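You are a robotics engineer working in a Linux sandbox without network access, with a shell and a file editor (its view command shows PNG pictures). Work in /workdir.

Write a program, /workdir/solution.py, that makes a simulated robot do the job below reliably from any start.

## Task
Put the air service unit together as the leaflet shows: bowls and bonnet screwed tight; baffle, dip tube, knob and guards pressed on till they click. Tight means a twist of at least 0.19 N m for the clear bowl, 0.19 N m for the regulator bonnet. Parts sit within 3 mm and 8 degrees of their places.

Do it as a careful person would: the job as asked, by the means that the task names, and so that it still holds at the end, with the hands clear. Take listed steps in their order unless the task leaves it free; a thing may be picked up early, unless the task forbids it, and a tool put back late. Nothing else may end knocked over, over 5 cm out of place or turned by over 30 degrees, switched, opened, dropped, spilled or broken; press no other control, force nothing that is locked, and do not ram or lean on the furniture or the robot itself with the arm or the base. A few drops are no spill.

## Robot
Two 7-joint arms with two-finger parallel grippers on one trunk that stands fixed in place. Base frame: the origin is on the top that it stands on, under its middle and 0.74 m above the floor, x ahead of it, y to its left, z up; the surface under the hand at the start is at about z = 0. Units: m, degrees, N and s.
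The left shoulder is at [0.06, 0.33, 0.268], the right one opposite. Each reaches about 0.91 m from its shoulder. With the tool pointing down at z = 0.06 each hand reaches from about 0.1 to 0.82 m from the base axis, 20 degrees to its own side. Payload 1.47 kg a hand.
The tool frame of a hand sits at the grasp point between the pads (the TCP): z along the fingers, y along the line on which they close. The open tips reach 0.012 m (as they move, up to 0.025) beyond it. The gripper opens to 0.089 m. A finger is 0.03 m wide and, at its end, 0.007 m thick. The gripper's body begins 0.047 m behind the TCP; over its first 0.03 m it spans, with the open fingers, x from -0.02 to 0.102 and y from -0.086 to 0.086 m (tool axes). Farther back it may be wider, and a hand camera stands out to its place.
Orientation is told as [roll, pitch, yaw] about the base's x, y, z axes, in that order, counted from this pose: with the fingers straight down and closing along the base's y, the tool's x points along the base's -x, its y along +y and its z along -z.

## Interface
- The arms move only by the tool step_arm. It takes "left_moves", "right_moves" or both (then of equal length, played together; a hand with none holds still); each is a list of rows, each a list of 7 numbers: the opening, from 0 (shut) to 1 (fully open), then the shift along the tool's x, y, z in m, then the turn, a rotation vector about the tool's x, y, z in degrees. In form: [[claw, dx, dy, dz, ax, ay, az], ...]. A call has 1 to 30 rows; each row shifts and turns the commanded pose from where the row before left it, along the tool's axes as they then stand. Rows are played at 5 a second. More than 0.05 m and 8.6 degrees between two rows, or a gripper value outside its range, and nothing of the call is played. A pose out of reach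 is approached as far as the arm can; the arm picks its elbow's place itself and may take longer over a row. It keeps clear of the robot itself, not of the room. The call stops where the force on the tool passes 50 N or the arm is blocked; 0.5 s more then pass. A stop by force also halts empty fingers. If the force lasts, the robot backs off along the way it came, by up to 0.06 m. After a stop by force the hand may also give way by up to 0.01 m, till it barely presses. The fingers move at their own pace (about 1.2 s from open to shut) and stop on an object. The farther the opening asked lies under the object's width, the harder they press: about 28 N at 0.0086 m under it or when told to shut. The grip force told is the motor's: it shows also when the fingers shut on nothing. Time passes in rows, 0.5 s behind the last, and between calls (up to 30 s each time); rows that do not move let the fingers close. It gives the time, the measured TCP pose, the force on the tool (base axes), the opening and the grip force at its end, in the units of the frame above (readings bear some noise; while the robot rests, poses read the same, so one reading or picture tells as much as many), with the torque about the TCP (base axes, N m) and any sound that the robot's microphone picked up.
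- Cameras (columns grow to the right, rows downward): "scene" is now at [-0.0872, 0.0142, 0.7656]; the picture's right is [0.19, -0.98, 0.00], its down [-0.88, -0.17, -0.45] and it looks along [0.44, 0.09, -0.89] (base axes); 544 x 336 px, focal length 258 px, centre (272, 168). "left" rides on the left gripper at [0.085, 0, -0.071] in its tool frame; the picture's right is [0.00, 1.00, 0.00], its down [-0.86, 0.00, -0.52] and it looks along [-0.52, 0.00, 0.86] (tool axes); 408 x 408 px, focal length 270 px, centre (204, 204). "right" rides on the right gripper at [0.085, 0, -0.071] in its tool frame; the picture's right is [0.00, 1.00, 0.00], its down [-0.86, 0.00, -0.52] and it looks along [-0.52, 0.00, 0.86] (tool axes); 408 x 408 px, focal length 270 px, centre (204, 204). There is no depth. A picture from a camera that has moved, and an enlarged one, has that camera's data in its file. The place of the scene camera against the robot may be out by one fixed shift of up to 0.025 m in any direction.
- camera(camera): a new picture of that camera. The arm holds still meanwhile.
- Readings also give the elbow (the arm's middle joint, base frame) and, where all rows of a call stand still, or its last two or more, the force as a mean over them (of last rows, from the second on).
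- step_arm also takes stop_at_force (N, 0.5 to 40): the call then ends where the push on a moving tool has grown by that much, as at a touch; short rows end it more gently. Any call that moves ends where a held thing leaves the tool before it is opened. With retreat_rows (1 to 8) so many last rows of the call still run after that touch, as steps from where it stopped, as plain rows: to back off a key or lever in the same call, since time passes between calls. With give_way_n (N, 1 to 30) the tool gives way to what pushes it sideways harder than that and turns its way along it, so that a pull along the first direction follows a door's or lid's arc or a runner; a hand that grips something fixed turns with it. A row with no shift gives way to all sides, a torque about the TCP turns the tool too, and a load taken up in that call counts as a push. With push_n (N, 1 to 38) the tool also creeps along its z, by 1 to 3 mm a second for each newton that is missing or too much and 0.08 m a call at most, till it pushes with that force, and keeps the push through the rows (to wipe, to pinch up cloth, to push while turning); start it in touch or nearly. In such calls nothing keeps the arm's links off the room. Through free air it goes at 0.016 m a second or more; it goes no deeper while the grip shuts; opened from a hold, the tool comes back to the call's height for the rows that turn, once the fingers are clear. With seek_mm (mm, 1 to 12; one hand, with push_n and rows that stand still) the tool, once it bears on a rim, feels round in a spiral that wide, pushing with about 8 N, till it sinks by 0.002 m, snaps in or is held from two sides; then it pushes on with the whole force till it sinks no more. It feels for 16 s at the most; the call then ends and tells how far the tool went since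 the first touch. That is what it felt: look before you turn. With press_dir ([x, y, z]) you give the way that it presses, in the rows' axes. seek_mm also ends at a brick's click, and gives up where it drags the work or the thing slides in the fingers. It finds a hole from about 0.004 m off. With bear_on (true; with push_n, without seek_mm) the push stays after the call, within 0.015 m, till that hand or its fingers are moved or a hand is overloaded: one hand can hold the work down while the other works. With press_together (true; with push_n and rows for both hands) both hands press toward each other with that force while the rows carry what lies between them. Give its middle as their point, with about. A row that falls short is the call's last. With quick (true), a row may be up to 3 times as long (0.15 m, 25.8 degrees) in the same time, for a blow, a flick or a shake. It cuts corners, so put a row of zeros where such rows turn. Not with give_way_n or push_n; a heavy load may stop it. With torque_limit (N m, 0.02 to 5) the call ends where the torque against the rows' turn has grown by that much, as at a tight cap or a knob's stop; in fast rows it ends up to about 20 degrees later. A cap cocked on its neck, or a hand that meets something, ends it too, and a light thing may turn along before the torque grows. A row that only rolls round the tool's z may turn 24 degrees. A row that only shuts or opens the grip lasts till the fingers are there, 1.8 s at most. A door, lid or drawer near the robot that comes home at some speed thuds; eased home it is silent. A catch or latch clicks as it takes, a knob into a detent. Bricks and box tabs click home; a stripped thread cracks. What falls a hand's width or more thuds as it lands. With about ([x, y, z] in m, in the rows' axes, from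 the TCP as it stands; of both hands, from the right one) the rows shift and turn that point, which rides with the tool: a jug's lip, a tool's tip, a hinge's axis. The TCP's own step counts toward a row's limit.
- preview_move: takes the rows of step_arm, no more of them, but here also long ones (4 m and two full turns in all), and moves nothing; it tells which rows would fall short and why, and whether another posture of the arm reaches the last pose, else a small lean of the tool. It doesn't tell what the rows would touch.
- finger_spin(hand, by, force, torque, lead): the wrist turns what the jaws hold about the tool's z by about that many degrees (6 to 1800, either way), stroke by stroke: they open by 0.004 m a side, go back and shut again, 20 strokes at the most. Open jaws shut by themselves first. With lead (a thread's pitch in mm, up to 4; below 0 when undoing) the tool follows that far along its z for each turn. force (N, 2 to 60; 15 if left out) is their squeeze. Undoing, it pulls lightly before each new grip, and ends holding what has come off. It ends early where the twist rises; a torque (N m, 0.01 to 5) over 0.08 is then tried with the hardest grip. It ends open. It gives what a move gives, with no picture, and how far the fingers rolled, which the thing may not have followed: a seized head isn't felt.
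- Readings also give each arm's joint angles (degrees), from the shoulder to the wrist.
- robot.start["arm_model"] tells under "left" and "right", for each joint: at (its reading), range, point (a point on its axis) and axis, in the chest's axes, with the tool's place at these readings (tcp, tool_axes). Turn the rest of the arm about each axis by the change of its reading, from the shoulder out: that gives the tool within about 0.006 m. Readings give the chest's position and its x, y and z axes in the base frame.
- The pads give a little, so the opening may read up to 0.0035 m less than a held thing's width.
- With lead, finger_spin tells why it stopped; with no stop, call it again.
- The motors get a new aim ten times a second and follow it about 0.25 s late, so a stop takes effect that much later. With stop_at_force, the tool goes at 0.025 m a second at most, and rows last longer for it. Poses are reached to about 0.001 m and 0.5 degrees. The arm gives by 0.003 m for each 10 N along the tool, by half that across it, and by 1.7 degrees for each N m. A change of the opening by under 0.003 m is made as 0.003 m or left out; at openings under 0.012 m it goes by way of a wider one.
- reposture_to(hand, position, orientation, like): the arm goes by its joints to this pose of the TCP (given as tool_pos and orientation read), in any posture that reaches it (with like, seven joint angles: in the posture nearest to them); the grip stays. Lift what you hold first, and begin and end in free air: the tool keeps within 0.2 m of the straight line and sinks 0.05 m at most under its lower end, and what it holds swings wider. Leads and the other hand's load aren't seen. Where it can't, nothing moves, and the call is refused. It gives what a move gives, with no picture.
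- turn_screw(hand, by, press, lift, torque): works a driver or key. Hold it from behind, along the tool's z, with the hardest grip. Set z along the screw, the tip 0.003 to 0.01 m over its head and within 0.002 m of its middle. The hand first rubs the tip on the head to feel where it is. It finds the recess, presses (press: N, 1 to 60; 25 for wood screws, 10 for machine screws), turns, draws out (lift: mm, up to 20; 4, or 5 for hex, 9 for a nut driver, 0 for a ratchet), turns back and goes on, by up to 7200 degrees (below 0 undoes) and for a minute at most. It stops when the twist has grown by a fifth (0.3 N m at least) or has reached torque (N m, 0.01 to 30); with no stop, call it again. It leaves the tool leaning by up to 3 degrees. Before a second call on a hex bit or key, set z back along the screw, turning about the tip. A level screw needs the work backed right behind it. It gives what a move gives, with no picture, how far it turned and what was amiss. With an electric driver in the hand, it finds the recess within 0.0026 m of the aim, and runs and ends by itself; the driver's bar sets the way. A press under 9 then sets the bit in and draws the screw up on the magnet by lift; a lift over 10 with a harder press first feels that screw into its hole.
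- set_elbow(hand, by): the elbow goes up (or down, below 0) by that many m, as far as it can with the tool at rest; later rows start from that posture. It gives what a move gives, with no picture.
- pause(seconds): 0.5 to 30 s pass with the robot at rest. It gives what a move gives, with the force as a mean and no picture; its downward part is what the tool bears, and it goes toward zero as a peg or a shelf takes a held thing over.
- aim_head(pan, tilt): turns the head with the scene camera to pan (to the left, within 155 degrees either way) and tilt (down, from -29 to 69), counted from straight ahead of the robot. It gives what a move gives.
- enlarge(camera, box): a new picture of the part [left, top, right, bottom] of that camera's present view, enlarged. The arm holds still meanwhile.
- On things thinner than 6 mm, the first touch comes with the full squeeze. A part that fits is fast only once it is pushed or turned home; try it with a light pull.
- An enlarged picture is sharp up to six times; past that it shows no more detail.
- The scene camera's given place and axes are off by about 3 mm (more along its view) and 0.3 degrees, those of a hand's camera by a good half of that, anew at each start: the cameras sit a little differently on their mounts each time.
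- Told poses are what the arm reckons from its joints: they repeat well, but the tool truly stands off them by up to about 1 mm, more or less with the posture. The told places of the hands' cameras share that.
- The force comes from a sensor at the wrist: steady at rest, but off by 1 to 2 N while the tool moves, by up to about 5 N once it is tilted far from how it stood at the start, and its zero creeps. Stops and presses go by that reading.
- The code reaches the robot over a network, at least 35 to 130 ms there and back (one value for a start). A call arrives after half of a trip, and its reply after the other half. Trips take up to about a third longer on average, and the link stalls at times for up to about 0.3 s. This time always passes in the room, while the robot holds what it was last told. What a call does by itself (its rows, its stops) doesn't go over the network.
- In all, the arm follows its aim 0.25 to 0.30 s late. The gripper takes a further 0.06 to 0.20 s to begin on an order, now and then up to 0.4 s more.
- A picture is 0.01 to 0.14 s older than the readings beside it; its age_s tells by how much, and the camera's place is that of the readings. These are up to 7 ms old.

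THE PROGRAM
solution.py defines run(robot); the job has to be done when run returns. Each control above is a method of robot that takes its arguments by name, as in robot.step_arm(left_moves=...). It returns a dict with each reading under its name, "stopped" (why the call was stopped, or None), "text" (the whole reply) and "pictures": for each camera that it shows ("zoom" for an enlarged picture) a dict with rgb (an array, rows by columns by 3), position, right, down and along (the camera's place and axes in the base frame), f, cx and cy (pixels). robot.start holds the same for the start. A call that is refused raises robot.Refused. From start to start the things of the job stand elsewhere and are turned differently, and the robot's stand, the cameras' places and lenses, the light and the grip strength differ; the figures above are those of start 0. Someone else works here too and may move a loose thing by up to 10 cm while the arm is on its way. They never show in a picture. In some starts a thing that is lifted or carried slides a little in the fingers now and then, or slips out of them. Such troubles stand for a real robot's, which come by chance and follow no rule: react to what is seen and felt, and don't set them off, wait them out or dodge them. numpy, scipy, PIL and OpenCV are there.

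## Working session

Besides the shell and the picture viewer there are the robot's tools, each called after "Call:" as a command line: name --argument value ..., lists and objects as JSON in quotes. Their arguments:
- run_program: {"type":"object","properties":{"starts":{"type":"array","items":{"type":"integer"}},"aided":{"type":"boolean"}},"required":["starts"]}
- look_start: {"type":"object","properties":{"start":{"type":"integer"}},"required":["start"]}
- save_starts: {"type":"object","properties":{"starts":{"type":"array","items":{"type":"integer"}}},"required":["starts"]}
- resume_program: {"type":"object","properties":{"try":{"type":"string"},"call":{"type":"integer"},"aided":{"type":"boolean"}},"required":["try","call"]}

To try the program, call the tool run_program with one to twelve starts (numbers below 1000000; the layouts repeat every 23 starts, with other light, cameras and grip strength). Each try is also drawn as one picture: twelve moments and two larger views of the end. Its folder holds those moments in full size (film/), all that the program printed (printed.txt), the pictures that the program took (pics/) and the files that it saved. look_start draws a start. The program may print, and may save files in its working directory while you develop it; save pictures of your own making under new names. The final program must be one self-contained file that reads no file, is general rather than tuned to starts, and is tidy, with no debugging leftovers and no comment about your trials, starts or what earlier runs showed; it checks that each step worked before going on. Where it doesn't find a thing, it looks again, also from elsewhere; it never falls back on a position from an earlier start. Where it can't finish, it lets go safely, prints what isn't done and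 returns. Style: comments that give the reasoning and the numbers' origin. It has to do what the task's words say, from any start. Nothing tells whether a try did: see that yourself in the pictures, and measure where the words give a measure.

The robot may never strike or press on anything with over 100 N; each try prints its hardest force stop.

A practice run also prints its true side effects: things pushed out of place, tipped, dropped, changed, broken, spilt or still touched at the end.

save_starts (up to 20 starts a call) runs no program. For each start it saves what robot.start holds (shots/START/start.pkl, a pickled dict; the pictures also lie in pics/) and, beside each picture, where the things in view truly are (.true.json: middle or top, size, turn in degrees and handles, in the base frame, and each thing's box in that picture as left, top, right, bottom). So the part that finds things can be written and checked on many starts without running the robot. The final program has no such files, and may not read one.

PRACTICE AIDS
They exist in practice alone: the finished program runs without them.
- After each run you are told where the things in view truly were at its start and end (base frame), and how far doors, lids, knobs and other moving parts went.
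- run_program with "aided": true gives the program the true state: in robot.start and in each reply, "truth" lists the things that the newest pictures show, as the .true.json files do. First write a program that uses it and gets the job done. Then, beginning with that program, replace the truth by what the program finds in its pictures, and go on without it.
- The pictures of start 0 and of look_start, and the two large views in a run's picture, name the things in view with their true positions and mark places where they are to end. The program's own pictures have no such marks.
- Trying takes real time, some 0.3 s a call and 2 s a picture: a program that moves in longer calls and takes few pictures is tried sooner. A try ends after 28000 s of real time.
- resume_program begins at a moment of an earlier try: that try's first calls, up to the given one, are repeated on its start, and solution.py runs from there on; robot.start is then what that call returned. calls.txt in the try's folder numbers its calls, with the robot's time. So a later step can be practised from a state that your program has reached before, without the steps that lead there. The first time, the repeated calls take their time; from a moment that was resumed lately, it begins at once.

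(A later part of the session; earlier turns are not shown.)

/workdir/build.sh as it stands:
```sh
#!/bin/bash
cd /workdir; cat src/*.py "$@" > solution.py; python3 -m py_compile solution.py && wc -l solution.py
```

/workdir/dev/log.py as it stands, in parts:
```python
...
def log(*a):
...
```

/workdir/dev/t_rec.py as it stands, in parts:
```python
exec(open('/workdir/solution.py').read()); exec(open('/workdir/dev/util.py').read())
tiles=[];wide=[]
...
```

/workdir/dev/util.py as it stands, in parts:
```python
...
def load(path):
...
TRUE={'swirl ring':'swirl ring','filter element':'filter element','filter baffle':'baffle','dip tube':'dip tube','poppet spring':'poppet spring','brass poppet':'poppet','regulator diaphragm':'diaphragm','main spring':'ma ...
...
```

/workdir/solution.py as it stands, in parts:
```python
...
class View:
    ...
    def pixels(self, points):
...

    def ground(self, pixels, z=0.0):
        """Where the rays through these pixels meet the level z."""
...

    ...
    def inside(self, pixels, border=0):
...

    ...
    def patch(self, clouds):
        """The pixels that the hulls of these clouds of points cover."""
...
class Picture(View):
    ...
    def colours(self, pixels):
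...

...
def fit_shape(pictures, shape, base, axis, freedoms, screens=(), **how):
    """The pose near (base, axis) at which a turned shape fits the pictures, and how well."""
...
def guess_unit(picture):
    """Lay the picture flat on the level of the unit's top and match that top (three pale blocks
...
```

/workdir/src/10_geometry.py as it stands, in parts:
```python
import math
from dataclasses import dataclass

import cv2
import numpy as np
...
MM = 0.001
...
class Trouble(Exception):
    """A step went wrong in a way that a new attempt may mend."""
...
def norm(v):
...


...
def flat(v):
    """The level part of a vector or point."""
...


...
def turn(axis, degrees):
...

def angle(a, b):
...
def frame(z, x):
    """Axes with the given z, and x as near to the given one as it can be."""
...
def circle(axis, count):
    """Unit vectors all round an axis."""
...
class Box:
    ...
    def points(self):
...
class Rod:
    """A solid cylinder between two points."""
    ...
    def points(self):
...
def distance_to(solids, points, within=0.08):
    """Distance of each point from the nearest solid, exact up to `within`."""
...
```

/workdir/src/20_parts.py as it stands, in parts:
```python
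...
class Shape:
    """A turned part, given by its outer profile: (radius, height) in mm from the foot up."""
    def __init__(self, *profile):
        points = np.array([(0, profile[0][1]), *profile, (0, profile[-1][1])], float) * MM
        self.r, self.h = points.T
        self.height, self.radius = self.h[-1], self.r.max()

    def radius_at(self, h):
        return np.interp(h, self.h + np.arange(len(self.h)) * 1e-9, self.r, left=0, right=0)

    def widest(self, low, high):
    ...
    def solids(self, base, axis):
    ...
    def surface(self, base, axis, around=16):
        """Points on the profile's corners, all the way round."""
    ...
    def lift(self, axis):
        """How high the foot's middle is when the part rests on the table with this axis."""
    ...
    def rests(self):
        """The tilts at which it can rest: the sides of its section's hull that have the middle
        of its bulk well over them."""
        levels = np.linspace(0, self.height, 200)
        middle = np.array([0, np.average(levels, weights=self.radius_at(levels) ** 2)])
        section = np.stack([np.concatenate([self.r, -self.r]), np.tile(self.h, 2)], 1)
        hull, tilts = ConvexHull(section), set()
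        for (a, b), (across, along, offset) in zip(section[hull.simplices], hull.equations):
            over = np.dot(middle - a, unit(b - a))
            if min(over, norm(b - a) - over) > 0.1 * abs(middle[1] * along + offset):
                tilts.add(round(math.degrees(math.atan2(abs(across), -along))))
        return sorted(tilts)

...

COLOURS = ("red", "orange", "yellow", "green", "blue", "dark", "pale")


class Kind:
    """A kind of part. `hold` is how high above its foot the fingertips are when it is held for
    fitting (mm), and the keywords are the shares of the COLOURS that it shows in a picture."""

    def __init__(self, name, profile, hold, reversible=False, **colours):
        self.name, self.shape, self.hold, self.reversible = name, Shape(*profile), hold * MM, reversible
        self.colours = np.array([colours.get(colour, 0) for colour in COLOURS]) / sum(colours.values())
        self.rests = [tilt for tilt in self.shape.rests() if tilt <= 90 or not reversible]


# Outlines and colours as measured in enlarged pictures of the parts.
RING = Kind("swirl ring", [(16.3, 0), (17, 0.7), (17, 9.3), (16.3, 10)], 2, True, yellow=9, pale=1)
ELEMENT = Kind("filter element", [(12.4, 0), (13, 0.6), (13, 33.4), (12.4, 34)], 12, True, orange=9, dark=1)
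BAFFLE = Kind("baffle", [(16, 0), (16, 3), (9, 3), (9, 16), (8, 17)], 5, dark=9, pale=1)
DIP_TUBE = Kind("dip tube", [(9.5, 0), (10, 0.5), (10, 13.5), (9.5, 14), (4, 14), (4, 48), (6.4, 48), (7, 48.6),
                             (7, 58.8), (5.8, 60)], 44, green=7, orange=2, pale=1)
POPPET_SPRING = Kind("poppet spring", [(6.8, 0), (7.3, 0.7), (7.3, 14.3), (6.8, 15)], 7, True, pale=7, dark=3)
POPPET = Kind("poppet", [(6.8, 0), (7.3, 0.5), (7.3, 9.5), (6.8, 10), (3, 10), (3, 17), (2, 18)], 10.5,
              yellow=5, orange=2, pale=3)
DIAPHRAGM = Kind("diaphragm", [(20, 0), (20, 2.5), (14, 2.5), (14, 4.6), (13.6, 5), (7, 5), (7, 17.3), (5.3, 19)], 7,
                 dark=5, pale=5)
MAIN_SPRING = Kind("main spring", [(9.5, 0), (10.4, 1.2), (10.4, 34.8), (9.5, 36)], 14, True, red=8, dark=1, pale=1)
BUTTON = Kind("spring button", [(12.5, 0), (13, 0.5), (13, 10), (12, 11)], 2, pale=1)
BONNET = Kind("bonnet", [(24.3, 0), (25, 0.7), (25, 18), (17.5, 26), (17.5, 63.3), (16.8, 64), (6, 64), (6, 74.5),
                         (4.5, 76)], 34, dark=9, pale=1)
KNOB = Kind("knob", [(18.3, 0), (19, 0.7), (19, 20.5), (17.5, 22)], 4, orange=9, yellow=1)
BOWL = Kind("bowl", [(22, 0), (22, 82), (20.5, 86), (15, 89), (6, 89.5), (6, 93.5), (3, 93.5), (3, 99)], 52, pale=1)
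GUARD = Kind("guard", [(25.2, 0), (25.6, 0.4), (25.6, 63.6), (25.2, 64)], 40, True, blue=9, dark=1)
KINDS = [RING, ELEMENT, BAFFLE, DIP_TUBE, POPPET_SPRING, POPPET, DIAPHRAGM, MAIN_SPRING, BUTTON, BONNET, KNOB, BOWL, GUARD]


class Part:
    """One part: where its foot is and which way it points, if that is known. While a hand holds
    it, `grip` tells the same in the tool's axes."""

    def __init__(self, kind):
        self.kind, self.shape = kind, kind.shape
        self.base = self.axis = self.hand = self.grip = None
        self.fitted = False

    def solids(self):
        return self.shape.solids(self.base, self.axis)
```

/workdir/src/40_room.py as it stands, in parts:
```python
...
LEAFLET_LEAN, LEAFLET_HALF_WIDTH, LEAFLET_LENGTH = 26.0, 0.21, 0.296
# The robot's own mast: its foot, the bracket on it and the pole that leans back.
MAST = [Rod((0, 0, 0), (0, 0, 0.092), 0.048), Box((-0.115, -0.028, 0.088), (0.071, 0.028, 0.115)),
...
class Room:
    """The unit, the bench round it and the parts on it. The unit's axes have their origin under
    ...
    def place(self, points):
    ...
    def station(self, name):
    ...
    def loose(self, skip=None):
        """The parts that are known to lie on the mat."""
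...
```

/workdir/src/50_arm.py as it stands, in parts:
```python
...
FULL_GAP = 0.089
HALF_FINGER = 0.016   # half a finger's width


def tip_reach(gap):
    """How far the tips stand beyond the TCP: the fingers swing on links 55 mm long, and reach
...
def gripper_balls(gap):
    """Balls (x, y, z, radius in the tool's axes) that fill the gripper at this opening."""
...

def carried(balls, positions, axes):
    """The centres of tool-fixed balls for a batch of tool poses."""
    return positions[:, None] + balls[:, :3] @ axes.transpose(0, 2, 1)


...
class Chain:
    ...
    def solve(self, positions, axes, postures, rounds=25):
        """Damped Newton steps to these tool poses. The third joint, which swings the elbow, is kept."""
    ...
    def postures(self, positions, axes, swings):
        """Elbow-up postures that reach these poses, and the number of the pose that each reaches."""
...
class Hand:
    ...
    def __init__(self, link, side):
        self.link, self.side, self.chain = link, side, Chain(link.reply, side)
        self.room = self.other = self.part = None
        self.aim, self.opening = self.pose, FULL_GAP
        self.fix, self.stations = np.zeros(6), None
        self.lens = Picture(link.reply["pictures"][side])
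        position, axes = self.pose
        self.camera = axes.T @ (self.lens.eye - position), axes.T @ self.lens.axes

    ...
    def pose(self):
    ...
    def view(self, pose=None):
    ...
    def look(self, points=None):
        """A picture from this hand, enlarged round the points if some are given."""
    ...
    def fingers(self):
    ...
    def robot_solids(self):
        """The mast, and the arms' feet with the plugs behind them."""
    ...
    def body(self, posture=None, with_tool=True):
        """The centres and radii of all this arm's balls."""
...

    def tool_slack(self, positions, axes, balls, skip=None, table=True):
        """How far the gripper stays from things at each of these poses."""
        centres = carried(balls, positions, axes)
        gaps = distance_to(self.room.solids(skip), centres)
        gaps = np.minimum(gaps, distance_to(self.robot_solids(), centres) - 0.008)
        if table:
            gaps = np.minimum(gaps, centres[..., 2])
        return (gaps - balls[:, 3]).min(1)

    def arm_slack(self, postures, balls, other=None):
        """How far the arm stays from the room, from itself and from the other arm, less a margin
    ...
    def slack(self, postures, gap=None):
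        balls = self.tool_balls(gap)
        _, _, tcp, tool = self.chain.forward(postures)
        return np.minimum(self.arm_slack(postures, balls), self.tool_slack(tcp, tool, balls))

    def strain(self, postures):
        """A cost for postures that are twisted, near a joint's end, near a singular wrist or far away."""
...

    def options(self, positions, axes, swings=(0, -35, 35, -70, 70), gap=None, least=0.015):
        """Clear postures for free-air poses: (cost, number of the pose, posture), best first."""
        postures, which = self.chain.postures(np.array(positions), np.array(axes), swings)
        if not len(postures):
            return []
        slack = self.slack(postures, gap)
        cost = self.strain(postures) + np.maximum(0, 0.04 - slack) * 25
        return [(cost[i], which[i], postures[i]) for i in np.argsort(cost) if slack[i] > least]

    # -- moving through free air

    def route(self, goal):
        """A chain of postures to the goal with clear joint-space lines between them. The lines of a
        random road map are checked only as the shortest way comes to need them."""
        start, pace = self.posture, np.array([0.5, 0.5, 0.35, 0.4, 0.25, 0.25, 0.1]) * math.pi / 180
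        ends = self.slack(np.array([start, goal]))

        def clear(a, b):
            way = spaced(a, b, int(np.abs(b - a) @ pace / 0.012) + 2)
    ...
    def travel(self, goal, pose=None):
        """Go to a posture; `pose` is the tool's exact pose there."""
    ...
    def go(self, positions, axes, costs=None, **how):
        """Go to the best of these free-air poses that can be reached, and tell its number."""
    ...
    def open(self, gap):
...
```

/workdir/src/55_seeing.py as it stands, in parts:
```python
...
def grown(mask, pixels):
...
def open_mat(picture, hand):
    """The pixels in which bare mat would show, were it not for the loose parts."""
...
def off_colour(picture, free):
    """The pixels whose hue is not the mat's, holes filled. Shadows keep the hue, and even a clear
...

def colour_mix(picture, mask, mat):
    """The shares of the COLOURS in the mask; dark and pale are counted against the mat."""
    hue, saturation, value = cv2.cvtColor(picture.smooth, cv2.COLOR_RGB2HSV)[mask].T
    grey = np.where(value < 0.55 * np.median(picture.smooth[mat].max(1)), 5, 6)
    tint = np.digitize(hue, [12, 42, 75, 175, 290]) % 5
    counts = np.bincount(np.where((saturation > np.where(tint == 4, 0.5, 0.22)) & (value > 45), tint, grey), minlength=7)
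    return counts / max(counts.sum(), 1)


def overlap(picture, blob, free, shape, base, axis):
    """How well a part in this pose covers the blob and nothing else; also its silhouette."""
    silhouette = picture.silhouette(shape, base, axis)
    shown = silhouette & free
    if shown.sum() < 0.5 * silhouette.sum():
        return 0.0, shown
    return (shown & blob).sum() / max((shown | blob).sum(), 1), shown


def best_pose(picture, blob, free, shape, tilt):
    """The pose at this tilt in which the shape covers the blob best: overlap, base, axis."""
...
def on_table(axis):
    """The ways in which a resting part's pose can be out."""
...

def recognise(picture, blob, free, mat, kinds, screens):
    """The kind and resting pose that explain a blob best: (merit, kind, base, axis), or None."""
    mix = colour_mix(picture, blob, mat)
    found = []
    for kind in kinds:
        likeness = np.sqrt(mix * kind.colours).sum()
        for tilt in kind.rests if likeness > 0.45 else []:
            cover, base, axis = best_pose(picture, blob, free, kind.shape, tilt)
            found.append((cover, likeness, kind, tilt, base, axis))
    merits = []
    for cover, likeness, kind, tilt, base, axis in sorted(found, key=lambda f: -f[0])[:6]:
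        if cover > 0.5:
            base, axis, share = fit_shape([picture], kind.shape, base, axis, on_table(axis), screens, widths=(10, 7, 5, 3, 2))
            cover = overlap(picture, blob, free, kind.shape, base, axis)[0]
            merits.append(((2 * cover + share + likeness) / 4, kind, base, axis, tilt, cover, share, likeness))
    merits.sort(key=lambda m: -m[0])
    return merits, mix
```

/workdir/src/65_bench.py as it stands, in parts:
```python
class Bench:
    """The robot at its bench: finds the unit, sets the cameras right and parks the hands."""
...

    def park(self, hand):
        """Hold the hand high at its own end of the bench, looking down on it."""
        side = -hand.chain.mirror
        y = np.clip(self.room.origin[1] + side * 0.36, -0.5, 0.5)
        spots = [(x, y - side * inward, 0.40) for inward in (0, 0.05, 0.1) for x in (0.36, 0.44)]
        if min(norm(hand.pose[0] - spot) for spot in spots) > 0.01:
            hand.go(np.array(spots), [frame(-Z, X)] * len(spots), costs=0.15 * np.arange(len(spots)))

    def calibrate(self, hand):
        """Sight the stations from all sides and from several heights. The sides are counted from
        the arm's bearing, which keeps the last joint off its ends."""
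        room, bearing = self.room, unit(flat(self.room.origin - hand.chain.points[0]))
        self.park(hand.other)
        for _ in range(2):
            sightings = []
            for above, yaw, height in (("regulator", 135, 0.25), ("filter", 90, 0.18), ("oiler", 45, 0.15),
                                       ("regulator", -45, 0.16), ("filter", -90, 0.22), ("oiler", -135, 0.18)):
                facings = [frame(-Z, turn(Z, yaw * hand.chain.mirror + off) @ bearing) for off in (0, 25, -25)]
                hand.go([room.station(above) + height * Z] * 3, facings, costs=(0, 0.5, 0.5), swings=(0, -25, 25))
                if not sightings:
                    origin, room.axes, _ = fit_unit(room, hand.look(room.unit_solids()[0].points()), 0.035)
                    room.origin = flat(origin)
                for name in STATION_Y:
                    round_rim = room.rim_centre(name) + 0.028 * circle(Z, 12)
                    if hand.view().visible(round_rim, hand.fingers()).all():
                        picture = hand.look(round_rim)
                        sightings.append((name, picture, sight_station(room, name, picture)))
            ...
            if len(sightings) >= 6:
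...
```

```bash
cd /workdir && python3 - <<'EOF'
def sub(path, old, new):
    s=open(path).read(); assert s.count(old)==1,(path,old,s.count(old)); open(path,'w').write(s.replace(old,new))
s=open('src/20_parts.py').read()
a=s.index('COLOURS = ('); b=s.index('class Part:')
s=s[:a]+'''class Kind:
    """A kind of part. `hold` is how high above its foot the fingertips are when it is held for
    fitting (mm); the keywords bound the shares of the colours that it shows in a picture."""

    def __init__(self, name, profile, hold, reversible=False, **colours):
        self.name, self.shape, self.hold, self.reversible = name, Shape(*profile), hold * MM, reversible
        self.colours = dict(red=(0, 0.02), warm=(0, 0.02), green=(0, 0.02), blue=(0, 0.02)) | colours
        self.rests = [tilt for tilt in self.shape.rests() if tilt <= 90 or not reversible]

    def likeness(self, shares):
        amiss = sum(max(low - shares[colour], shares[colour] - high, 0) for colour, (low, high) in self.colours.items())
        return math.exp(-amiss / 0.1)


# Outlines and colours as measured in enlarged pictures of the parts. Brass may glare nearly white.
MUCH, SOME, LITTLE = (0.35, 1), (0, 0.35), (0, 0.12)
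RING = Kind("swirl ring", [(16.3, 0), (17, 0.7), (17, 9.3), (16.3, 10)], 2, True, warm=MUCH)
ELEMENT = Kind("filter element", [(12.4, 0), (13, 0.6), (13, 33.4), (12.4, 34)], 12, True, warm=MUCH, red=LITTLE)
BAFFLE = Kind("baffle", [(16, 0), (16, 3), (9, 3), (9, 16), (8, 17)], 5, dark=(0.25, 1))
DIP_TUBE = Kind("dip tube", [(9.5, 0), (10, 0.5), (10, 13.5), (9.5, 14), (4, 14), (4, 48), (6.4, 48), (7, 48.6),
                             (7, 58.8), (5.8, 60)], 44, green=MUCH, warm=SOME)
POPPET_SPRING = Kind("poppet spring", [(6.8, 0), (7.3, 0.7), (7.3, 14.3), (6.8, 15)], 7, True)
POPPET = Kind("poppet", [(6.8, 0), (7.3, 0.5), (7.3, 9.5), (6.8, 10), (3, 10), (3, 17), (2, 18)], 11, warm=(0.08, 1))
DIAPHRAGM = Kind("diaphragm", [(20, 0), (20, 2.5), (14, 2.5), (14, 4.6), (13.6, 5), (7, 5), (7, 17.3), (5.3, 19)], 7,
                 dark=(0.25, 1))
MAIN_SPRING = Kind("main spring", [(9.5, 0), (10.4, 1.2), (10.4, 34.8), (9.5, 36)], 14, True, red=MUCH, warm=SOME)
BUTTON = Kind("spring button", [(12.5, 0), (13, 0.5), (13, 10), (12, 11)], 2, dark=LITTLE)
BONNET = Kind("bonnet", [(24.3, 0), (25, 0.7), (25, 18), (17.5, 26), (17.5, 63.3), (16.8, 64), (6, 64), (6, 74.5),
                         (4.5, 76)], 34, dark=MUCH)
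KNOB = Kind("knob", [(18.3, 0), (19, 0.7), (19, 20.5), (17.5, 22)], 4, warm=MUCH, red=SOME)
BOWL = Kind("bowl", [(22, 0), (22, 82), (20.5, 86), (15, 89), (6, 89.5), (6, 93.5), (3, 93.5), (3, 99)], 52,
            warm=LITTLE, dark=LITTLE)
GUARD = Kind("guard", [(25.2, 0), (25.6, 0.4), (25.6, 63.6), (25.2, 64)], 40, True, blue=MUCH)


'''+s[b:]
s=s.replace('''    def solids(self):
        return self.shape.solids(self.base, self.axis)
''','''    def solids(self):
        return self.shape.solids(self.base, self.axis)

    def middle(self):
        return self.base + self.axis * self.shape.height / 2

    def silhouette(self, view):
        return view.silhouette(self.shape, self.base, self.axis)
''')
s=s.replace('''        self.height, self.radius = self.h[-1], self.r.max()
''','''        self.height, self.radius = self.h[-1], self.r.max()
        levels = np.linspace(0, self.height, 200)
        self.bulk = float(np.average(levels, weights=self.radius_at(levels) ** 2))   # height of its middle
''').replace('''        levels = np.linspace(0, self.height, 200)
        middle = np.array([0, np.average(levels, weights=self.radius_at(levels) ** 2)])
''','').replace('np.dot(middle - a,','np.dot([0, self.bulk] - a,').replace('abs(middle[1] * along','abs(self.bulk * along')
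open('src/20_parts.py','w').write(s)

s=open('src/55_seeing.py').read()
a=s.index('def colour_mix'); b=s.index('def overlap')
s=s[:a]+'''def colour_shares(picture, mask, mat):
    """What shares of the mask are red, warm (orange to yellow), green, blue, or dark beside the mat."""
    hue, saturation, value = cv2.cvtColor(picture.smooth, cv2.COLOR_RGB2HSV)[mask].T
    tint = np.digitize(hue, [12, 75, 175, 290]) % 4
    tinted = (saturation > np.where(tint == 3, 0.5, 0.22)) & (value > 45)   # the mat itself is a pale blue
    shares = {name: np.mean(tinted & (tint == k)) for k, name in enumerate(("red", "warm", "green", "blue"))}
    return shares | dict(dark=np.mean(~tinted & (value < 0.55 * np.median(picture.smooth[mat].max(1)))))


'''+s[b:]
a=s.index('def recognise')
s=s[:a]+'''def recognise(picture, blob, free, mat, kinds, screens):
    """The kind and resting pose that explain a blob best: (merit, kind, base, axis). An outline
    often fits more than one pose, so those that parts are put out in get a lead."""
    shares = colour_shares(picture, blob, mat)
    poses = [(*best_pose(picture, blob, free, kind.shape, tilt), kind, tilt)
             for kind in kinds if kind.likeness(shares) > 0.2 for tilt in kind.rests]
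    merits = [(0, None, None, None)]
    for cover, base, axis, kind, tilt in sorted(poses, key=lambda pose: -pose[0])[:6]:
        if cover > 0.5:
            base, axis, share = fit_shape([picture], kind.shape, base, axis, on_table(axis), screens, widths=(10, 7, 5, 3, 2))
            cover = overlap(picture, blob, free, kind.shape, base, axis)[0]
            usual = tilt == 0 or kind.shape.height > 0.05
            merits.append(((2 * cover + share + kind.likeness(shares)) / 4 - (0 if usual else 0.06), kind, base, axis))
    return max(merits, key=lambda merit: merit[0])


def in_place(picture, part, marks, free):
    """Whether the part's outline is filled and has mat round it; None if too little of it shows."""
    grain = picture.grain(part.middle())
    silhouette = part.silhouette(picture)
    shown = silhouette & free
    if not picture.inside(picture.pixels(part.shape.surface(part.base, part.axis))).all() or shown.sum() < 0.6 * silhouette.sum():
        return None
    slack = 0.003 / grain + 1
    halo = grown(silhouette, slack + 0.004 / grain) & ~grown(silhouette, slack) & free
    return marks[shown].mean() > 0.6 and marks[halo].sum() <= 0.35 * halo.sum()


def blobs(mask):
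    count, labels = cv2.connectedComponents(mask.astype(np.uint8))
    return [labels == k for k in range(1, count)]


def look_round(hand):
    """Bring the places of the loose parts up to date with what this hand's camera shows."""
    room, picture = hand.room, hand.look()
    free = open_mat(picture, hand)
    marks = off_colour(picture, free)
    settled = []
    for part in room.loose():
        there = in_place(picture, part, marks, free)
        if there:
            settled.append(part)
        elif there is not None:
            log("not in place", part.kind.name, part.base)
            part.base = None
    if all(part.base is not None for part in room.parts):
        return
    for blob in blobs(marks & ~known_patch(picture, room.loose())):
        spots = picture.ground(np.argwhere(blob)[:, ::-1] + 0.5, 0.01)
        centre = spots.mean(0)
        # The smallest part covers 170 square mm.
        if blob.sum() * picture.grain(centre) ** 2 > 60e-6:
            identify(hand, centre, np.linalg.norm(spots - centre, axis=1).max())


def known_patch(picture, parts):
    mask = np.zeros(picture.size[::-1], bool)
    for part in parts:
        mask |= grown(part.silhouette(picture), 0.003 / picture.grain(part.middle()) + 1)
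    return mask


def identify(hand, centre, radius):
    """Take a closer look at a blob, and make it one of the parts that are missing if it fits."""
    missing = [part for part in hand.room.parts if part.base is None]
    if not missing or radius > 0.1:
        return
    picture = hand.look(centre + (0.012 + 1.4 * radius) * circle(centre - hand.view().eye, 8))
    free = open_mat(picture, hand)
    marks = off_colour(picture, free)
    mat = free & ~marks
    free &= ~known_patch(picture, hand.room.loose())
    near = picture.patch([centre + radius * circle(Z, 12)])
    blob = max(blobs(marks & free), key=lambda blob: (blob & near).sum(), default=None)
    if blob is not None and blob.sum() > 200 and mat.any():
        kinds = list(dict.fromkeys(part.kind for part in hand.room.parts))
        merit, kind, base, axis = recognise(picture, blob, free, mat, kinds, hand.fingers())
        part = next((part for part in missing if part.kind is kind), None)
        log("identify", centre, radius, merit, kind and kind.name, base, axis, part is not None)
        if merit > 0.72 and part:
            part.base, part.axis = base, axis


'''
s=s.replace("    settled = []\n","").replace("""        there = in_place(picture, part, marks, free)
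        if there:
            settled.append(part)
        elif there is not None:
""","""        if not seems_in_place(picture, part, marks, free):
""").replace('''def in_place(picture, part, marks, free):
    """Whether the part's outline is filled and has mat round it; None if too little of it shows."""''','''def seems_in_place(picture, part, marks, free):
    """Whether the part's outline is filled and has mat round it, as far as enough of it shows."""''').replace('''silhouette.sum():
        return None''','''silhouette.sum():
        return True''')
open('src/55_seeing.py','w').write(s)

sub('src/50_arm.py','''    def tool_slack(self, positions, axes, balls, skip=None, table=True):
        """How far the gripper stays from things at each of these poses."""
        centres = carried(balls, positions, axes)
        gaps = distance_to(self.room.solids(skip), centres)
        gaps = np.minimum(gaps, distance_to(self.robot_solids(), centres) - 0.008)
        if table:
            gaps = np.minimum(gaps, centres[..., 2])
        return (gaps - balls[:, 3]).min(1)
''','''    def tool_slack(self, positions, axes, balls, solids):
        """How far the gripper stays from the solids and the robot's stand at each of these poses."""
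        centres = carried(balls, positions, axes)
        gaps = np.minimum(distance_to(solids, centres), distance_to(self.robot_solids(), centres) - 0.008)
        return (gaps - balls[:, 3]).min(1)
''')
sub('src/50_arm.py','self.tool_slack(tcp, tool, balls))','self.tool_slack(tcp, tool, balls, self.room.solids() + [TABLE]))')
sub('src/40_room.py','''# The robot's own mast''','''TABLE = Box((-2, -2, -1), (2, 2, 0))
# The robot's own mast''')
sub('src/50_arm.py','''    # -- moving through free air
''','''    def approaches(self, positions, axes, balls, solids, rise=HOVER):
        """Ways of coming straight down on these poses while the other hand is parked:
        (cost, number of the pose, posture above it), best first."""
        slack = self.tool_slack(positions, axes, balls, solids)
        for height in np.linspace(0, rise, 5)[1:]:
            clear = slack > 0.003
            if clear.any():
                slack[clear] = np.minimum(slack[clear], self.tool_slack(positions[clear] + height * Z, axes[clear], balls, solids))
        clear = np.flatnonzero(slack > 0.003)
        if not len(clear):
            return []
        above, which = self.chain.postures(positions[clear] + rise * Z, axes[clear], SWINGS)
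        if not len(above):
            return []
        which = clear[which]
        below, good = self.chain.solve(positions[which], axes[which], above, rounds=8)
        parked = self.other.body(self.other.parked)
        spare = np.minimum(self.arm_slack(above, balls, parked), self.arm_slack(below, balls, parked))
        good &= (spare > 0.005) & (np.abs(above - below).max(1) < 45)
        cost = ((self.strain(above) + self.strain(below)) / 2 + np.maximum(0, 0.04 - spare) * 25
                + np.maximum(0, 0.015 - slack[which]) * 120)
        return [(cost[i], which[i], above[i]) for i in np.argsort(cost) if good[i]]

    # -- moving through free air
''')
sub('src/50_arm.py','swings=(0, -35, 35, -70, 70), gap','swings=SWINGS, gap')
sub('src/50_arm.py','''HALF_FINGER = 0.016   # half a finger's width
''','''HALF_FINGER = 0.016   # half a finger's width
HOVER = 0.09          # the hand comes straight down on things from this far above them
SWINGS = (0, -35, 35, -70, 70)   # the elbow's places that are tried
''')
sub('src/50_arm.py','self.room = self.other = self.part = None','self.room = self.other = self.part = self.parked = None')
sub('src/10_geometry.py','from dataclasses import dataclass\n','from dataclasses import dataclass\nfrom functools import cache\n')
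sub('src/65_bench.py',open('src/65_bench.py').read().split('    def park(self, hand):')[1].split('    def calibrate')[0],'''
        """Hold the hand high at its own end of the bench, looking down on it."""
        if hand.parked is None:
            side = -hand.chain.mirror
            y = np.clip(self.room.origin[1] + side * 0.36, -0.5, 0.5)
            spots = [(x, y - side * inward, 0.40) for inward in (0, 0.05, 0.1) for x in (0.36, 0.44)]
            hand.go(np.array(spots), [leaning(0, 0)] * len(spots), costs=0.15 * np.arange(len(spots)))
            hand.parked = hand.posture
        elif np.abs(hand.posture - hand.parked).max() > 4:
            hand.travel(hand.parked)

''')
sub('src/50_arm.py','''def carried(balls''','''def leaning(lean, yaw):
    """Tool axes with the camera toward the heading `yaw` and its side raised by `lean`."""
    return turn(Z, yaw) @ turn(Y, -lean) @ frame(-Z, X)


def carried(balls''')
EOF
cat > src/70_plan.py <<'EOF'
# ---------------------------------------------------------------- planning grips

MARGIN = 0.014   # the fingers come down this much wider than what they are to take
LEANS = range(-45, 76, 15)   # of the hand; with its camera low it can lean less
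YAWS = range(0, 360, 15)


def slanted(degrees):
    """In the tool's axes, the direction that leans that far from the wrist toward the camera."""
    return np.array([math.sin(math.radians(degrees)), 0, -math.cos(math.radians(degrees))])


@dataclass
class Grip:
    """A part's foot and axis in the tool's axes, the width between the pads, and how sure it is."""
    base: np.ndarray
    axis: np.ndarray
    gap: float
    cost: float = 0.0

    def tool_at(self, base, axes):
        return base - axes @ self.base


def upright_grip(kind):
    gap = 2 * kind.shape.widest(kind.hold, kind.shape.height)
    return Grip((tip_reach(gap) + kind.hold) * Z, -Z, gap)


@cache
def pad_places(kind, slant):
    """Grips with the part's axis at this slant, surest first. The pads have to bear on a good
    length of the widest thing between them, also when they land 1.5 mm off."""
    shape, axis, error = kind.shape, slanted(slant), 1.5 * MM
    levels = np.arange(0.5 * MM, shape.height, MM)
    radii, across = shape.radius_at(levels), np.linspace(-1, 1, 9)
    spine = levels[:, None] * axis
    section = (spine[:, None] + (radii[:, None] * across)[..., None] * slanted(slant + 90)).reshape(-1, 3)
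    thickness = (radii[:, None] * np.sqrt(1 - across ** 2)).ravel()
    low, high = spine.min(0) - 0.012, spine.max(0) + 0.03
    grips = []
    for x in np.arange(low[0], high[0] - 0.016, 2 * MM):
        for z in np.arange(low[2], high[2], MM):
            half = thickness[(np.abs(section[:, 0] - x) < 0.015 + error) & (section[:, 2] < z + error)].max(initial=0)
            borne = ((radii > half - 0.3 * MM) & (np.abs(spine[:, 0] - x) < 0.015 - error)
                     & (spine[:, 2] < z - error) & (spine[:, 2] > z - 0.03))
            if borne.sum() >= 5:
                centre = spine[borne].mean(0)
                cost = (6 / borne.sum() + abs(centre[0] - x) * 20 + norm(centre - shape.bulk * axis) * 10
                        + max(0, 0.010 - (z - centre[2])) * 40)
                grips.append(Grip(np.array([-x, 0, tip_reach(2 * half) - z]), axis, round(2 * half, 4), cost))
    return sorted(grips, key=lambda grip: grip.cost)


@cache
def lowest(gap, lean):
    """How far under the TCP the gripper reaches; all but the fingers are to keep 8 mm more."""
    balls = gripper_balls(gap)
    return -(balls[:, :3] @ slanted(lean) - balls[:, 3] - np.where(balls[:, 2] < -0.04, 0.008, 0)).min()


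@cache
def find_grip(kind, slant, leans):
    """The surest grip at this slant that keeps off the table at each of the hand's leans, and
    from which the open hand can rise without touching the part."""
    for grip in pad_places(kind, slant):
        heights = [kind.shape.lift(turn(Y, slant - lean) @ Z) - grip.base @ slanted(lean) for lean in leans]
        if all(height - lowest(grip.gap, lean) > MM for height, lean in zip(heights, leans)):
            balls = gripper_balls(min(grip.gap + MARGIN, FULL_GAP))
            way = np.array([balls[:, :3] + rise * slanted(lean) for lean in leans for rise in np.linspace(0, HOVER, 10)])
            if (distance_to(kind.shape.solids(grip.base, grip.axis), way) - balls[:, 3]).min() > 0.004:
                return grip
    return None


@dataclass
class Pick:
    """One way to take a part. If `lean_down` is not None, it is to be put down again at that lean."""
    cost: float
    hand: Hand
    grip: Grip
    lean: float
    axes: np.ndarray
    posture: np.ndarray
    lean_down: float = None


class Planner:
    """Finds how to get a part into the upright grip. One that lies, or that can't be reached from
    straight above, is first taken with a leaning hand and stood on a free spot."""

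    def __init__(self, room, hands):
        self.room, self.hands = room, hands

    def picks(self, part, base, axis, grip, lean, hands):
        """The best way for each hand to take the part in this pose, with this grip and lean."""
        if abs(axis[2]) > 0.99:
            yaws = YAWS
        else:
            toward_camera = (leaning(lean, 0) @ grip.axis)[0] > 0
            yaws = [math.degrees(math.atan2(axis[1], axis[0])) + (0 if toward_camera else 180)]
        axes = np.array([leaning(lean, yaw) for yaw in yaws])
        balls, found = gripper_balls(min(grip.gap + MARGIN, FULL_GAP)), []
        for hand in hands:
            ways = hand.approaches(grip.tool_at(base, axes), axes, balls, self.room.solids(part))
            found += [Pick(cost + grip.cost, hand, grip, lean, axes[k], posture) for cost, k, posture in ways[:1]]
        return found

    def changes(self, part, base, axis, tilts, hands):
        """Ways to take the part from this pose such that it can be put down at one of the tilts."""
        kind, found = part.kind, []
        ends = [(base, axis)]
        if kind.reversible and abs(axis[2]) < 0.99:
            ends.append((base + kind.shape.height * axis, -axis))
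        for base, axis in ends:
            now = round(angle(axis, Z))
            for lean in LEANS:
                for slant in {lean + now, lean - now}:
                    for lean_down in {(slant + sign * tilt + 180) % 360 - 180 for tilt in tilts for sign in (1, -1)}:
                        grip = -50 < lean_down < 80 and find_grip(kind, slant, (lean, lean_down))
                        for pick in self.picks(part, base, axis, grip, lean, hands) if grip else []:
                            pick.cost += (lean ** 2 + lean_down ** 2) / 6000
                            pick.lean_down, pick.end = lean_down, (base, axis)
                            found.append(pick)
        return sorted(found, key=lambda pick: pick.cost)

    def free_spots(self, part, near, count=14):
        """Spots on the mat with room round them, near a point and spread out."""
        (front, right), (back, left) = self.room.mat
        spots = self.room.place(np.mgrid[front + 0.2:back - 0.1:0.02, right + 0.1:left - 0.1:0.02, 0:1].reshape(3, -1).T)
        columns = spots[:, None] + np.array([0.005, 0.05, 0.1])[:, None] * Z
        feet = [Rod(flat(hand.chain.points[0]), hand.chain.points[1], 0.1) for hand in self.hands]
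        space = distance_to(self.room.solids(part) + self.hands[0].robot_solids() + feet, columns, 0.11).min(1)
        cost = np.linalg.norm(spots - flat(near), axis=1) * 3 + (0.11 - space) * 25 + 99 * (space < part.shape.radius + 0.02)
        chosen = []
        for k in np.argsort(cost):
            if len(chosen) < count and cost[k] < 99 and all(norm(spots[k] - spots[other]) > 0.07 for other in chosen):
                chosen.append(k)
        return spots[chosen], cost[chosen]

    def put_down(self, part, hand, grip, lean, near):
        """Where to put the part down at this lean so that it can be taken further from there:
        the tool's position and axes, and the posture above."""
        spots, costs = self.free_spots(part, near)
        axes = np.array([leaning(lean, yaw) for yaw in YAWS[::2]] * len(spots))
        spots, costs = (np.repeat(values, len(YAWS[::2]), 0) for values in (spots, costs))
        directions = axes @ grip.axis
        bases = spots + part.shape.lift(directions[0]) * Z - directions * [1, 1, 0] * part.shape.height / 2
        positions = bases - axes @ grip.base
        held = part.shape.surface(grip.base, grip.axis, 10).reshape(-1, 3)
        balls = np.vstack([gripper_balls(min(grip.gap + MARGIN, FULL_GAP)), np.hstack([held, np.full((len(held), 1), 0.012)])])
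        ways = sorted(hand.approaches(positions, axes, balls, self.room.solids(part)), key=lambda way: way[0] + costs[way[1]])
        tried = []
        for _, k, posture in ways:
            if k not in tried and len(tried) < 8:
                tried.append(k)
                if self.onward(part, bases[k], directions[k]):
                    return positions[k], axes[k], posture
        return None

    def onward(self, part, base, axis):
        """The picks that bring a part in this pose nearer to the upright grip."""
        now = angle(axis, Z)
        if now < 20:
            return sorted(self.picks(part, base, Z, upright_grip(part.kind), 0, self.hands), key=lambda pick: pick.cost)
        tilts = [0] if now < 160 else [tilt for tilt in part.kind.rests if 0 < tilt < 180]
        return self.changes(part, base, axis, tilts, self.hands)

    def plan(self, part):
        onward = self.onward(part, part.base, part.axis)
        for last_resort in (False, True):
            # Where no such pick is free, the part is just carried to a better spot.
            picks = self.changes(part, part.base, part.axis, [round(angle(part.axis, Z))], self.hands) if last_resort else onward
            for pick in picks[:6]:
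                if pick.lean_down is None or self.put_down(part, pick.hand, pick.grip, pick.lean_down, part.middle()):
                    return pick
        raise Trouble(f"no way to take the {part.kind.name}")


EOF
cat >> dev/util.py <<'EOF'
def all_kinds(): return [v for v in globals().values() if isinstance(v,Kind)]
def layout(n):
    st=pickle.load(open('/workdir/shots/%d/start.pkl'%n,'rb')); things={}
    for f in glob.glob('/workdir/shots/%d/pics/*.true.json'%n):
        for t in json.load(open(f))['things']: things[t['name'],tuple(t['centre'])]=t
    class R: start=dict(st)
    b=Bench(R); _,o,ax=guess_unit(Picture(st['pictures']['scene']))
    leaf=[t for t in things.values() if t['name']=='leaflet'][0]['centre']
    b.room=Room(np.array([leaf[0]-0.277,leaf[1]-0.0,0]),np.eye(3)); b.room.origin=np.array([0.349 if leaf[0]>0.6 else 0.299, round(o[1]/0.05+0.2)*0.05-0.01,0])
    K={k.name:k for k in all_kinds()}
    for t in things.values():
        if t['name']=='leaflet': continue
        p=Part(K[TRUE[t['name']]]); tilt=min(p.kind.rests,key=lambda r:abs(r-t['tilt']))
        p.axis=turn(Z,t['yaw'])@turn(Y,tilt)@Z; p.base=flat(np.array(t['centre'])-p.axis*p.shape.height/2)+p.shape.lift(p.axis)*Z
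        b.room.parts.append(p)
    for h in b.hands: h.room=b.room
    for h in b.hands:
        side=-h.chain.mirror; y=np.clip(b.room.origin[1]+side*0.36,-0.5,0.5)
        spots=[(x,y-side*i,0.40) for i in (0,0.05,0.1) for x in (0.36,0.44)]
        o=h.options(np.array(spots),[leaning(0,0)]*6,least=-1); o.sort(key=lambda q:q[0]+0.15*q[1])
        h.parked=o[0][2]; b.link.reply[h.side+'_joint angles']=h.parked
    return b
EOF
cat > dev/t_plan.py <<'EOF'
exec(open('/workdir/solution.py').read()); exec(open('/workdir/dev/util.py').read())
order=[RING,ELEMENT,BAFFLE,DIP_TUBE,POPPET_SPRING,POPPET,DIAPHRAGM,MAIN_SPRING,BUTTON,BONNET,KNOB,BOWL,GUARD]
for n in map(int,sys.argv[1:]):
    b=layout(n); P=Planner(b.room,b.hands); out=[]; t00=time.time()
    for part in sorted(b.room.parts,key=lambda p:order.index(p.kind)):
        s=''
        for k in range(4):
            try: pk=P.plan(part)
            except Trouble as t: s+='FAIL'; break
            s+='%s%.1f'%(pk.hand.side[0].upper(),pk.cost)
            if pk.lean_down is None: break
            s+='(%d>%d)'%(pk.lean,pk.lean_down)
            pos,ax,_=P.put_down(part,pk.hand,pk.grip,pk.lean_down,part.middle())
            part.base,part.axis=pos+ax@pk.grip.base,ax@pk.grip.axis
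        if '(' in s or 'FAIL' in s or pk.cost>1.5: out.append(part.kind.name.replace(' ','')[:7]+':'+s)
        part.base=None
    print(n,' '.join(out),'%.0fs'%(time.time()-t00),flush=True)
EOF
./build.sh dev/log.py && timeout 550 python3 dev/t_plan.py 0 1 2
```

```text
1408 solution.py
0 swirlri:R1.7(15>15)L0.1 diptube:L2.6(-30>64)L0.6 bonnet:R1.5(-30>69)R0.1 bowl:R1.1(-30>60)R0.1 bowl:L3.3(30>30)R1.7(-30>60)R0.6 guard:L1.0(-30>60)L0.1 guard:R1.5(-15>75)R0.4 16s
1 diptube:R2.4(-30>64)R0.1 mainspr:L1.7(-30>-30)R0.2 bowl:FAIL bowl:L1.7(-15>75)L0.1 guard:L1.1(-30>60)L0.1 guard:L1.2(-45>45)R0.1 7s
2 swirlri:L2.2(-30>-30)R0.7 diptube:R2.4(-30>64)R0.1 bonnet:L1.6(-30>69)L1.0 bowl:L2.8(45>-45)R0.9 bowl:R1.1(-30>60)R0.6 guard:R1.1(-30>60)L0.5 guard:L1.0(-30>60)L0.1 11s
```

```bash
cd /workdir && python3 - <<'EOF'
def sub(path, old, new):
    s=open(path).read(); assert s.count(old)==1,(path,old,s.count(old)); open(path,'w').write(s.replace(old,new))
s=open('src/70_plan.py').read()
a=s.index('@cache\ndef find_grip'); b=s.index('@dataclass\nclass Pick')
s=s[:a]+'''@cache
def find_grips(kind, slant, leans):
    """The surest grips at this slant, at least 15 mm apart, that keep off the table at each of the
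    hand's leans, and from which the open hand can rise without touching the part."""
    found = []
    for grip in pad_places(kind, slant):
        heights = [kind.shape.lift(turn(Y, slant - lean) @ Z) - grip.base @ slanted(lean) for lean in leans]
        if (all(height - lowest(grip.gap, lean) > MM for height, lean in zip(heights, leans))
                and all(abs((grip.base - other.base) @ grip.axis) > 0.015 for other in found)):
            balls = gripper_balls(min(grip.gap + MARGIN, FULL_GAP))
            way = np.array([balls[:, :3] + rise * slanted(lean) for lean in leans for rise in np.linspace(0, HOVER, 10)])
            if (distance_to(kind.shape.solids(grip.base, grip.axis), way) - balls[:, 3]).min() > 0.004:
                found.append(grip)
    return [grip for grip in found if grip.cost < found[0].cost + 0.7]


'''+s[b:]
s=s.replace('''                        grip = -50 < lean_down < 80 and find_grip(kind, slant, (lean, lean_down))
                        for pick in self.picks(part, base, axis, grip, lean, hands) if grip else []:
                            pick.cost += (lean ** 2 + lean_down ** 2) / 6000
                            pick.lean_down, pick.end = lean_down, (base, axis)
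                            found.append(pick)
''','''                        for grip in find_grips(kind, slant, (lean, lean_down)) if -50 < lean_down < 80 else []:
                            for pick in self.picks(part, base, axis, grip, lean, hands):
                                pick.cost += (lean ** 2 + lean_down ** 2) / 6000
                                pick.lean_down, pick.end = lean_down, (base, axis)
                                found.append(pick)
''')
open('src/70_plan.py','w').write(s)
sub('dev/t_plan.py','''        part.base=None
''','''        st,z=SEAT[part.kind]
        if part.kind in (BOWL,GUARD) and any(q.fitted and q.kind is part.kind for q in b.room.parts): st='oiler'
        part.base,part.axis,part.fitted=b.room.station(st)+z*MM*Z,Z,True
''')
sub('dev/t_plan.py','''for n in map''','''SEAT=dict(zip(order,[('filter',66),('filter',76),('filter',110),('oiler',66),('regulator',58),('regulator',72),('regulator',82),('regulator',87),('regulator',120),('regulator',72),('regulator',138),('filter',56),('filter',56)]))
for n in map''')
EOF
./build.sh dev/log.py && (timeout 560 python3 dev/t_plan.py 1 3 4 5 6 7 8 9 10 > /tmp/a.txt & timeout 560 python3 dev/t_plan.py 11 12 13 14 15 16 17 18 19 > /tmp/b.txt; wait); cat /tmp/a.txt /tmp/b.txt
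```

```text
1410 solution.py
1 diptube:R2.4(-30>64)R0.1 mainspr:L1.4(-15>-15)L0.6 bowl:R3.0(-15>75)R0.1 bowl:L1.6(-30>60)L0.1 guard:L1.1(-30>60)L0.1 guard:L1.2(-45>45)R0.1 12s
3 diptube:L2.7(45>-49)R0.1 bonnet:R0.9(-30>-30)L1.8(-30>69)L1.0 bowl:L0.6(-30>-30)R1.4(-15>75)L0.2 bowl:R1.1(-30>60)R0.1 guard:R2.2(-15>75)L0.1 guard:L1.0(-30>60)L0.1 25s
4 diptube:R2.5(-30>64)R0.1 bonnet:L1.7(-30>69)L0.1 bowl:L0.9(15>15)R1.0(-30>60)R0.1 bowl:R1.1(-30>60)R0.1 guard:L1.0(-30>60)L0.1 guard:L1.0(-30>60)L0.1 15s
5 filtere:R0.5(15>15)R0.1 diptube:R0.9(0>0)R2.3(-30>64)R0.1 diaphra:R4.1(-30>-30)L0.8 bowl:L2.2(-30>60)L0.2 bowl:L1.9(-15>-15)L2.7(-15>75)R0.1 guard:L1.0(-30>60)L0.3 guard:R1.1(0>0)R2.0(45>-45)R0.4 25s
6 baffle:R1.6(-15>-15)R0.9 diptube:L1.2(0>0)L3.3(-30>64)L0.7 springb:L2.6(-30>-30)R0.2 bonnet:R0.7(-15>-15)L3.0(-30>69)R0.2 bowl:R1.2(-30>60)R0.2 bowl:R1.1(-30>60)R0.2 guard:R2.1(60>-30)L1.2 guard:L1.3(-30>60)L0.4 21s
7 diptube:R0.8(0>0)R2.3(-30>64)R0.1 bonnet:R0.5(0>0)R1.6(-30>69)R0.1 bowl:L0.3(0>0)L1.0(-30>60)L0.1 bowl:R0.4(0>0)L1.2(-30>60)L0.1 guard:L1.4(-45>45)L0.3 guard:L1.1(-30>60)R0.3 24s
8 diptube:R2.4(-30>64)R0.1 bonnet:R0.7(-15>-15)R1.7(-30>69)R0.1 bowl:L2.5(-15>75)L0.1 bowl:R1.1(-30>60)R0.1 guard:R1.2(-30>60)R0.5 guard:L1.2(-45>45)L0.3 14s
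9 swirlri:R1.7(15>15)L0.1 diptube:L3.2(-30>64)L0.5 diaphra:FAIL bonnet:R1.5(-30>69)R0.2 knob:L1.3(30>30)R0.5 bowl:L1.0(-30>60)L0.1 bowl:L0.4(0>0)L2.0(45>-45)L0.5 guard:R1.7(-15>75)L0.1 guard:L1.4(-30>60)R0.7 19s
10 diptube:R3.6(-30>64)R0.1 mainspr:L0.7(-30>-30)L0.2 bonnet:R1.5(-30>69)L0.6 bowl:L1.0(-30>60)L0.1 bowl:L0.3(0>0)L1.2(-30>60)L0.2 guard:L0.3(0>0)R1.7(45>-45)L0.1 guard:L1.2(-45>45)R0.8 21s
11 filtere:L0.7(-30>-30)R0.7 diptube:FAIL diaphra:R2.0(-30>-30)L0.3 bonnet:R1.7(-30>69)R0.1 bowl:L0.3(0>0)L1.0(-30>60)L0.1 bowl:L1.8(-15>75)L0.2 guard:L1.0(-30>60)L0.2 guard:L1.1(-30>60)L0.3 21s
12 filtere:R0.9(-30>-30)R0.5 diptube:L2.4(-30>64)R0.1 bonnet:R1.8(-30>69)R0.1 bowl:R1.0(45>-45)L0.1 bowl:L1.1(-30>60)L0.2 guard:L1.0(-30>60)L0.1 guard:L0.7(0>0)R1.2(-30>60)R0.1 16s
13 diptube:L0.8(0>0)L3.2(-30>64)L0.2 bonnet:R1.8(60>-39)R0.1 bowl:L1.0(-30>60)L0.1 bowl:R0.3(0>0)R1.4(-15>75)R0.1 guard:L1.1(-30>60)L0.1 guard:L1.0(-30>60)L0.5 16sTraceback (most recent call last):
  File "/workdir/dev/t_plan.py", line 5, in <module>
    b=layout(n); P=Planner(b.room,b.hands); out=[]; t00=time.time()
  File "<string>", line 38, in layout
IndexError: list index out of range
```

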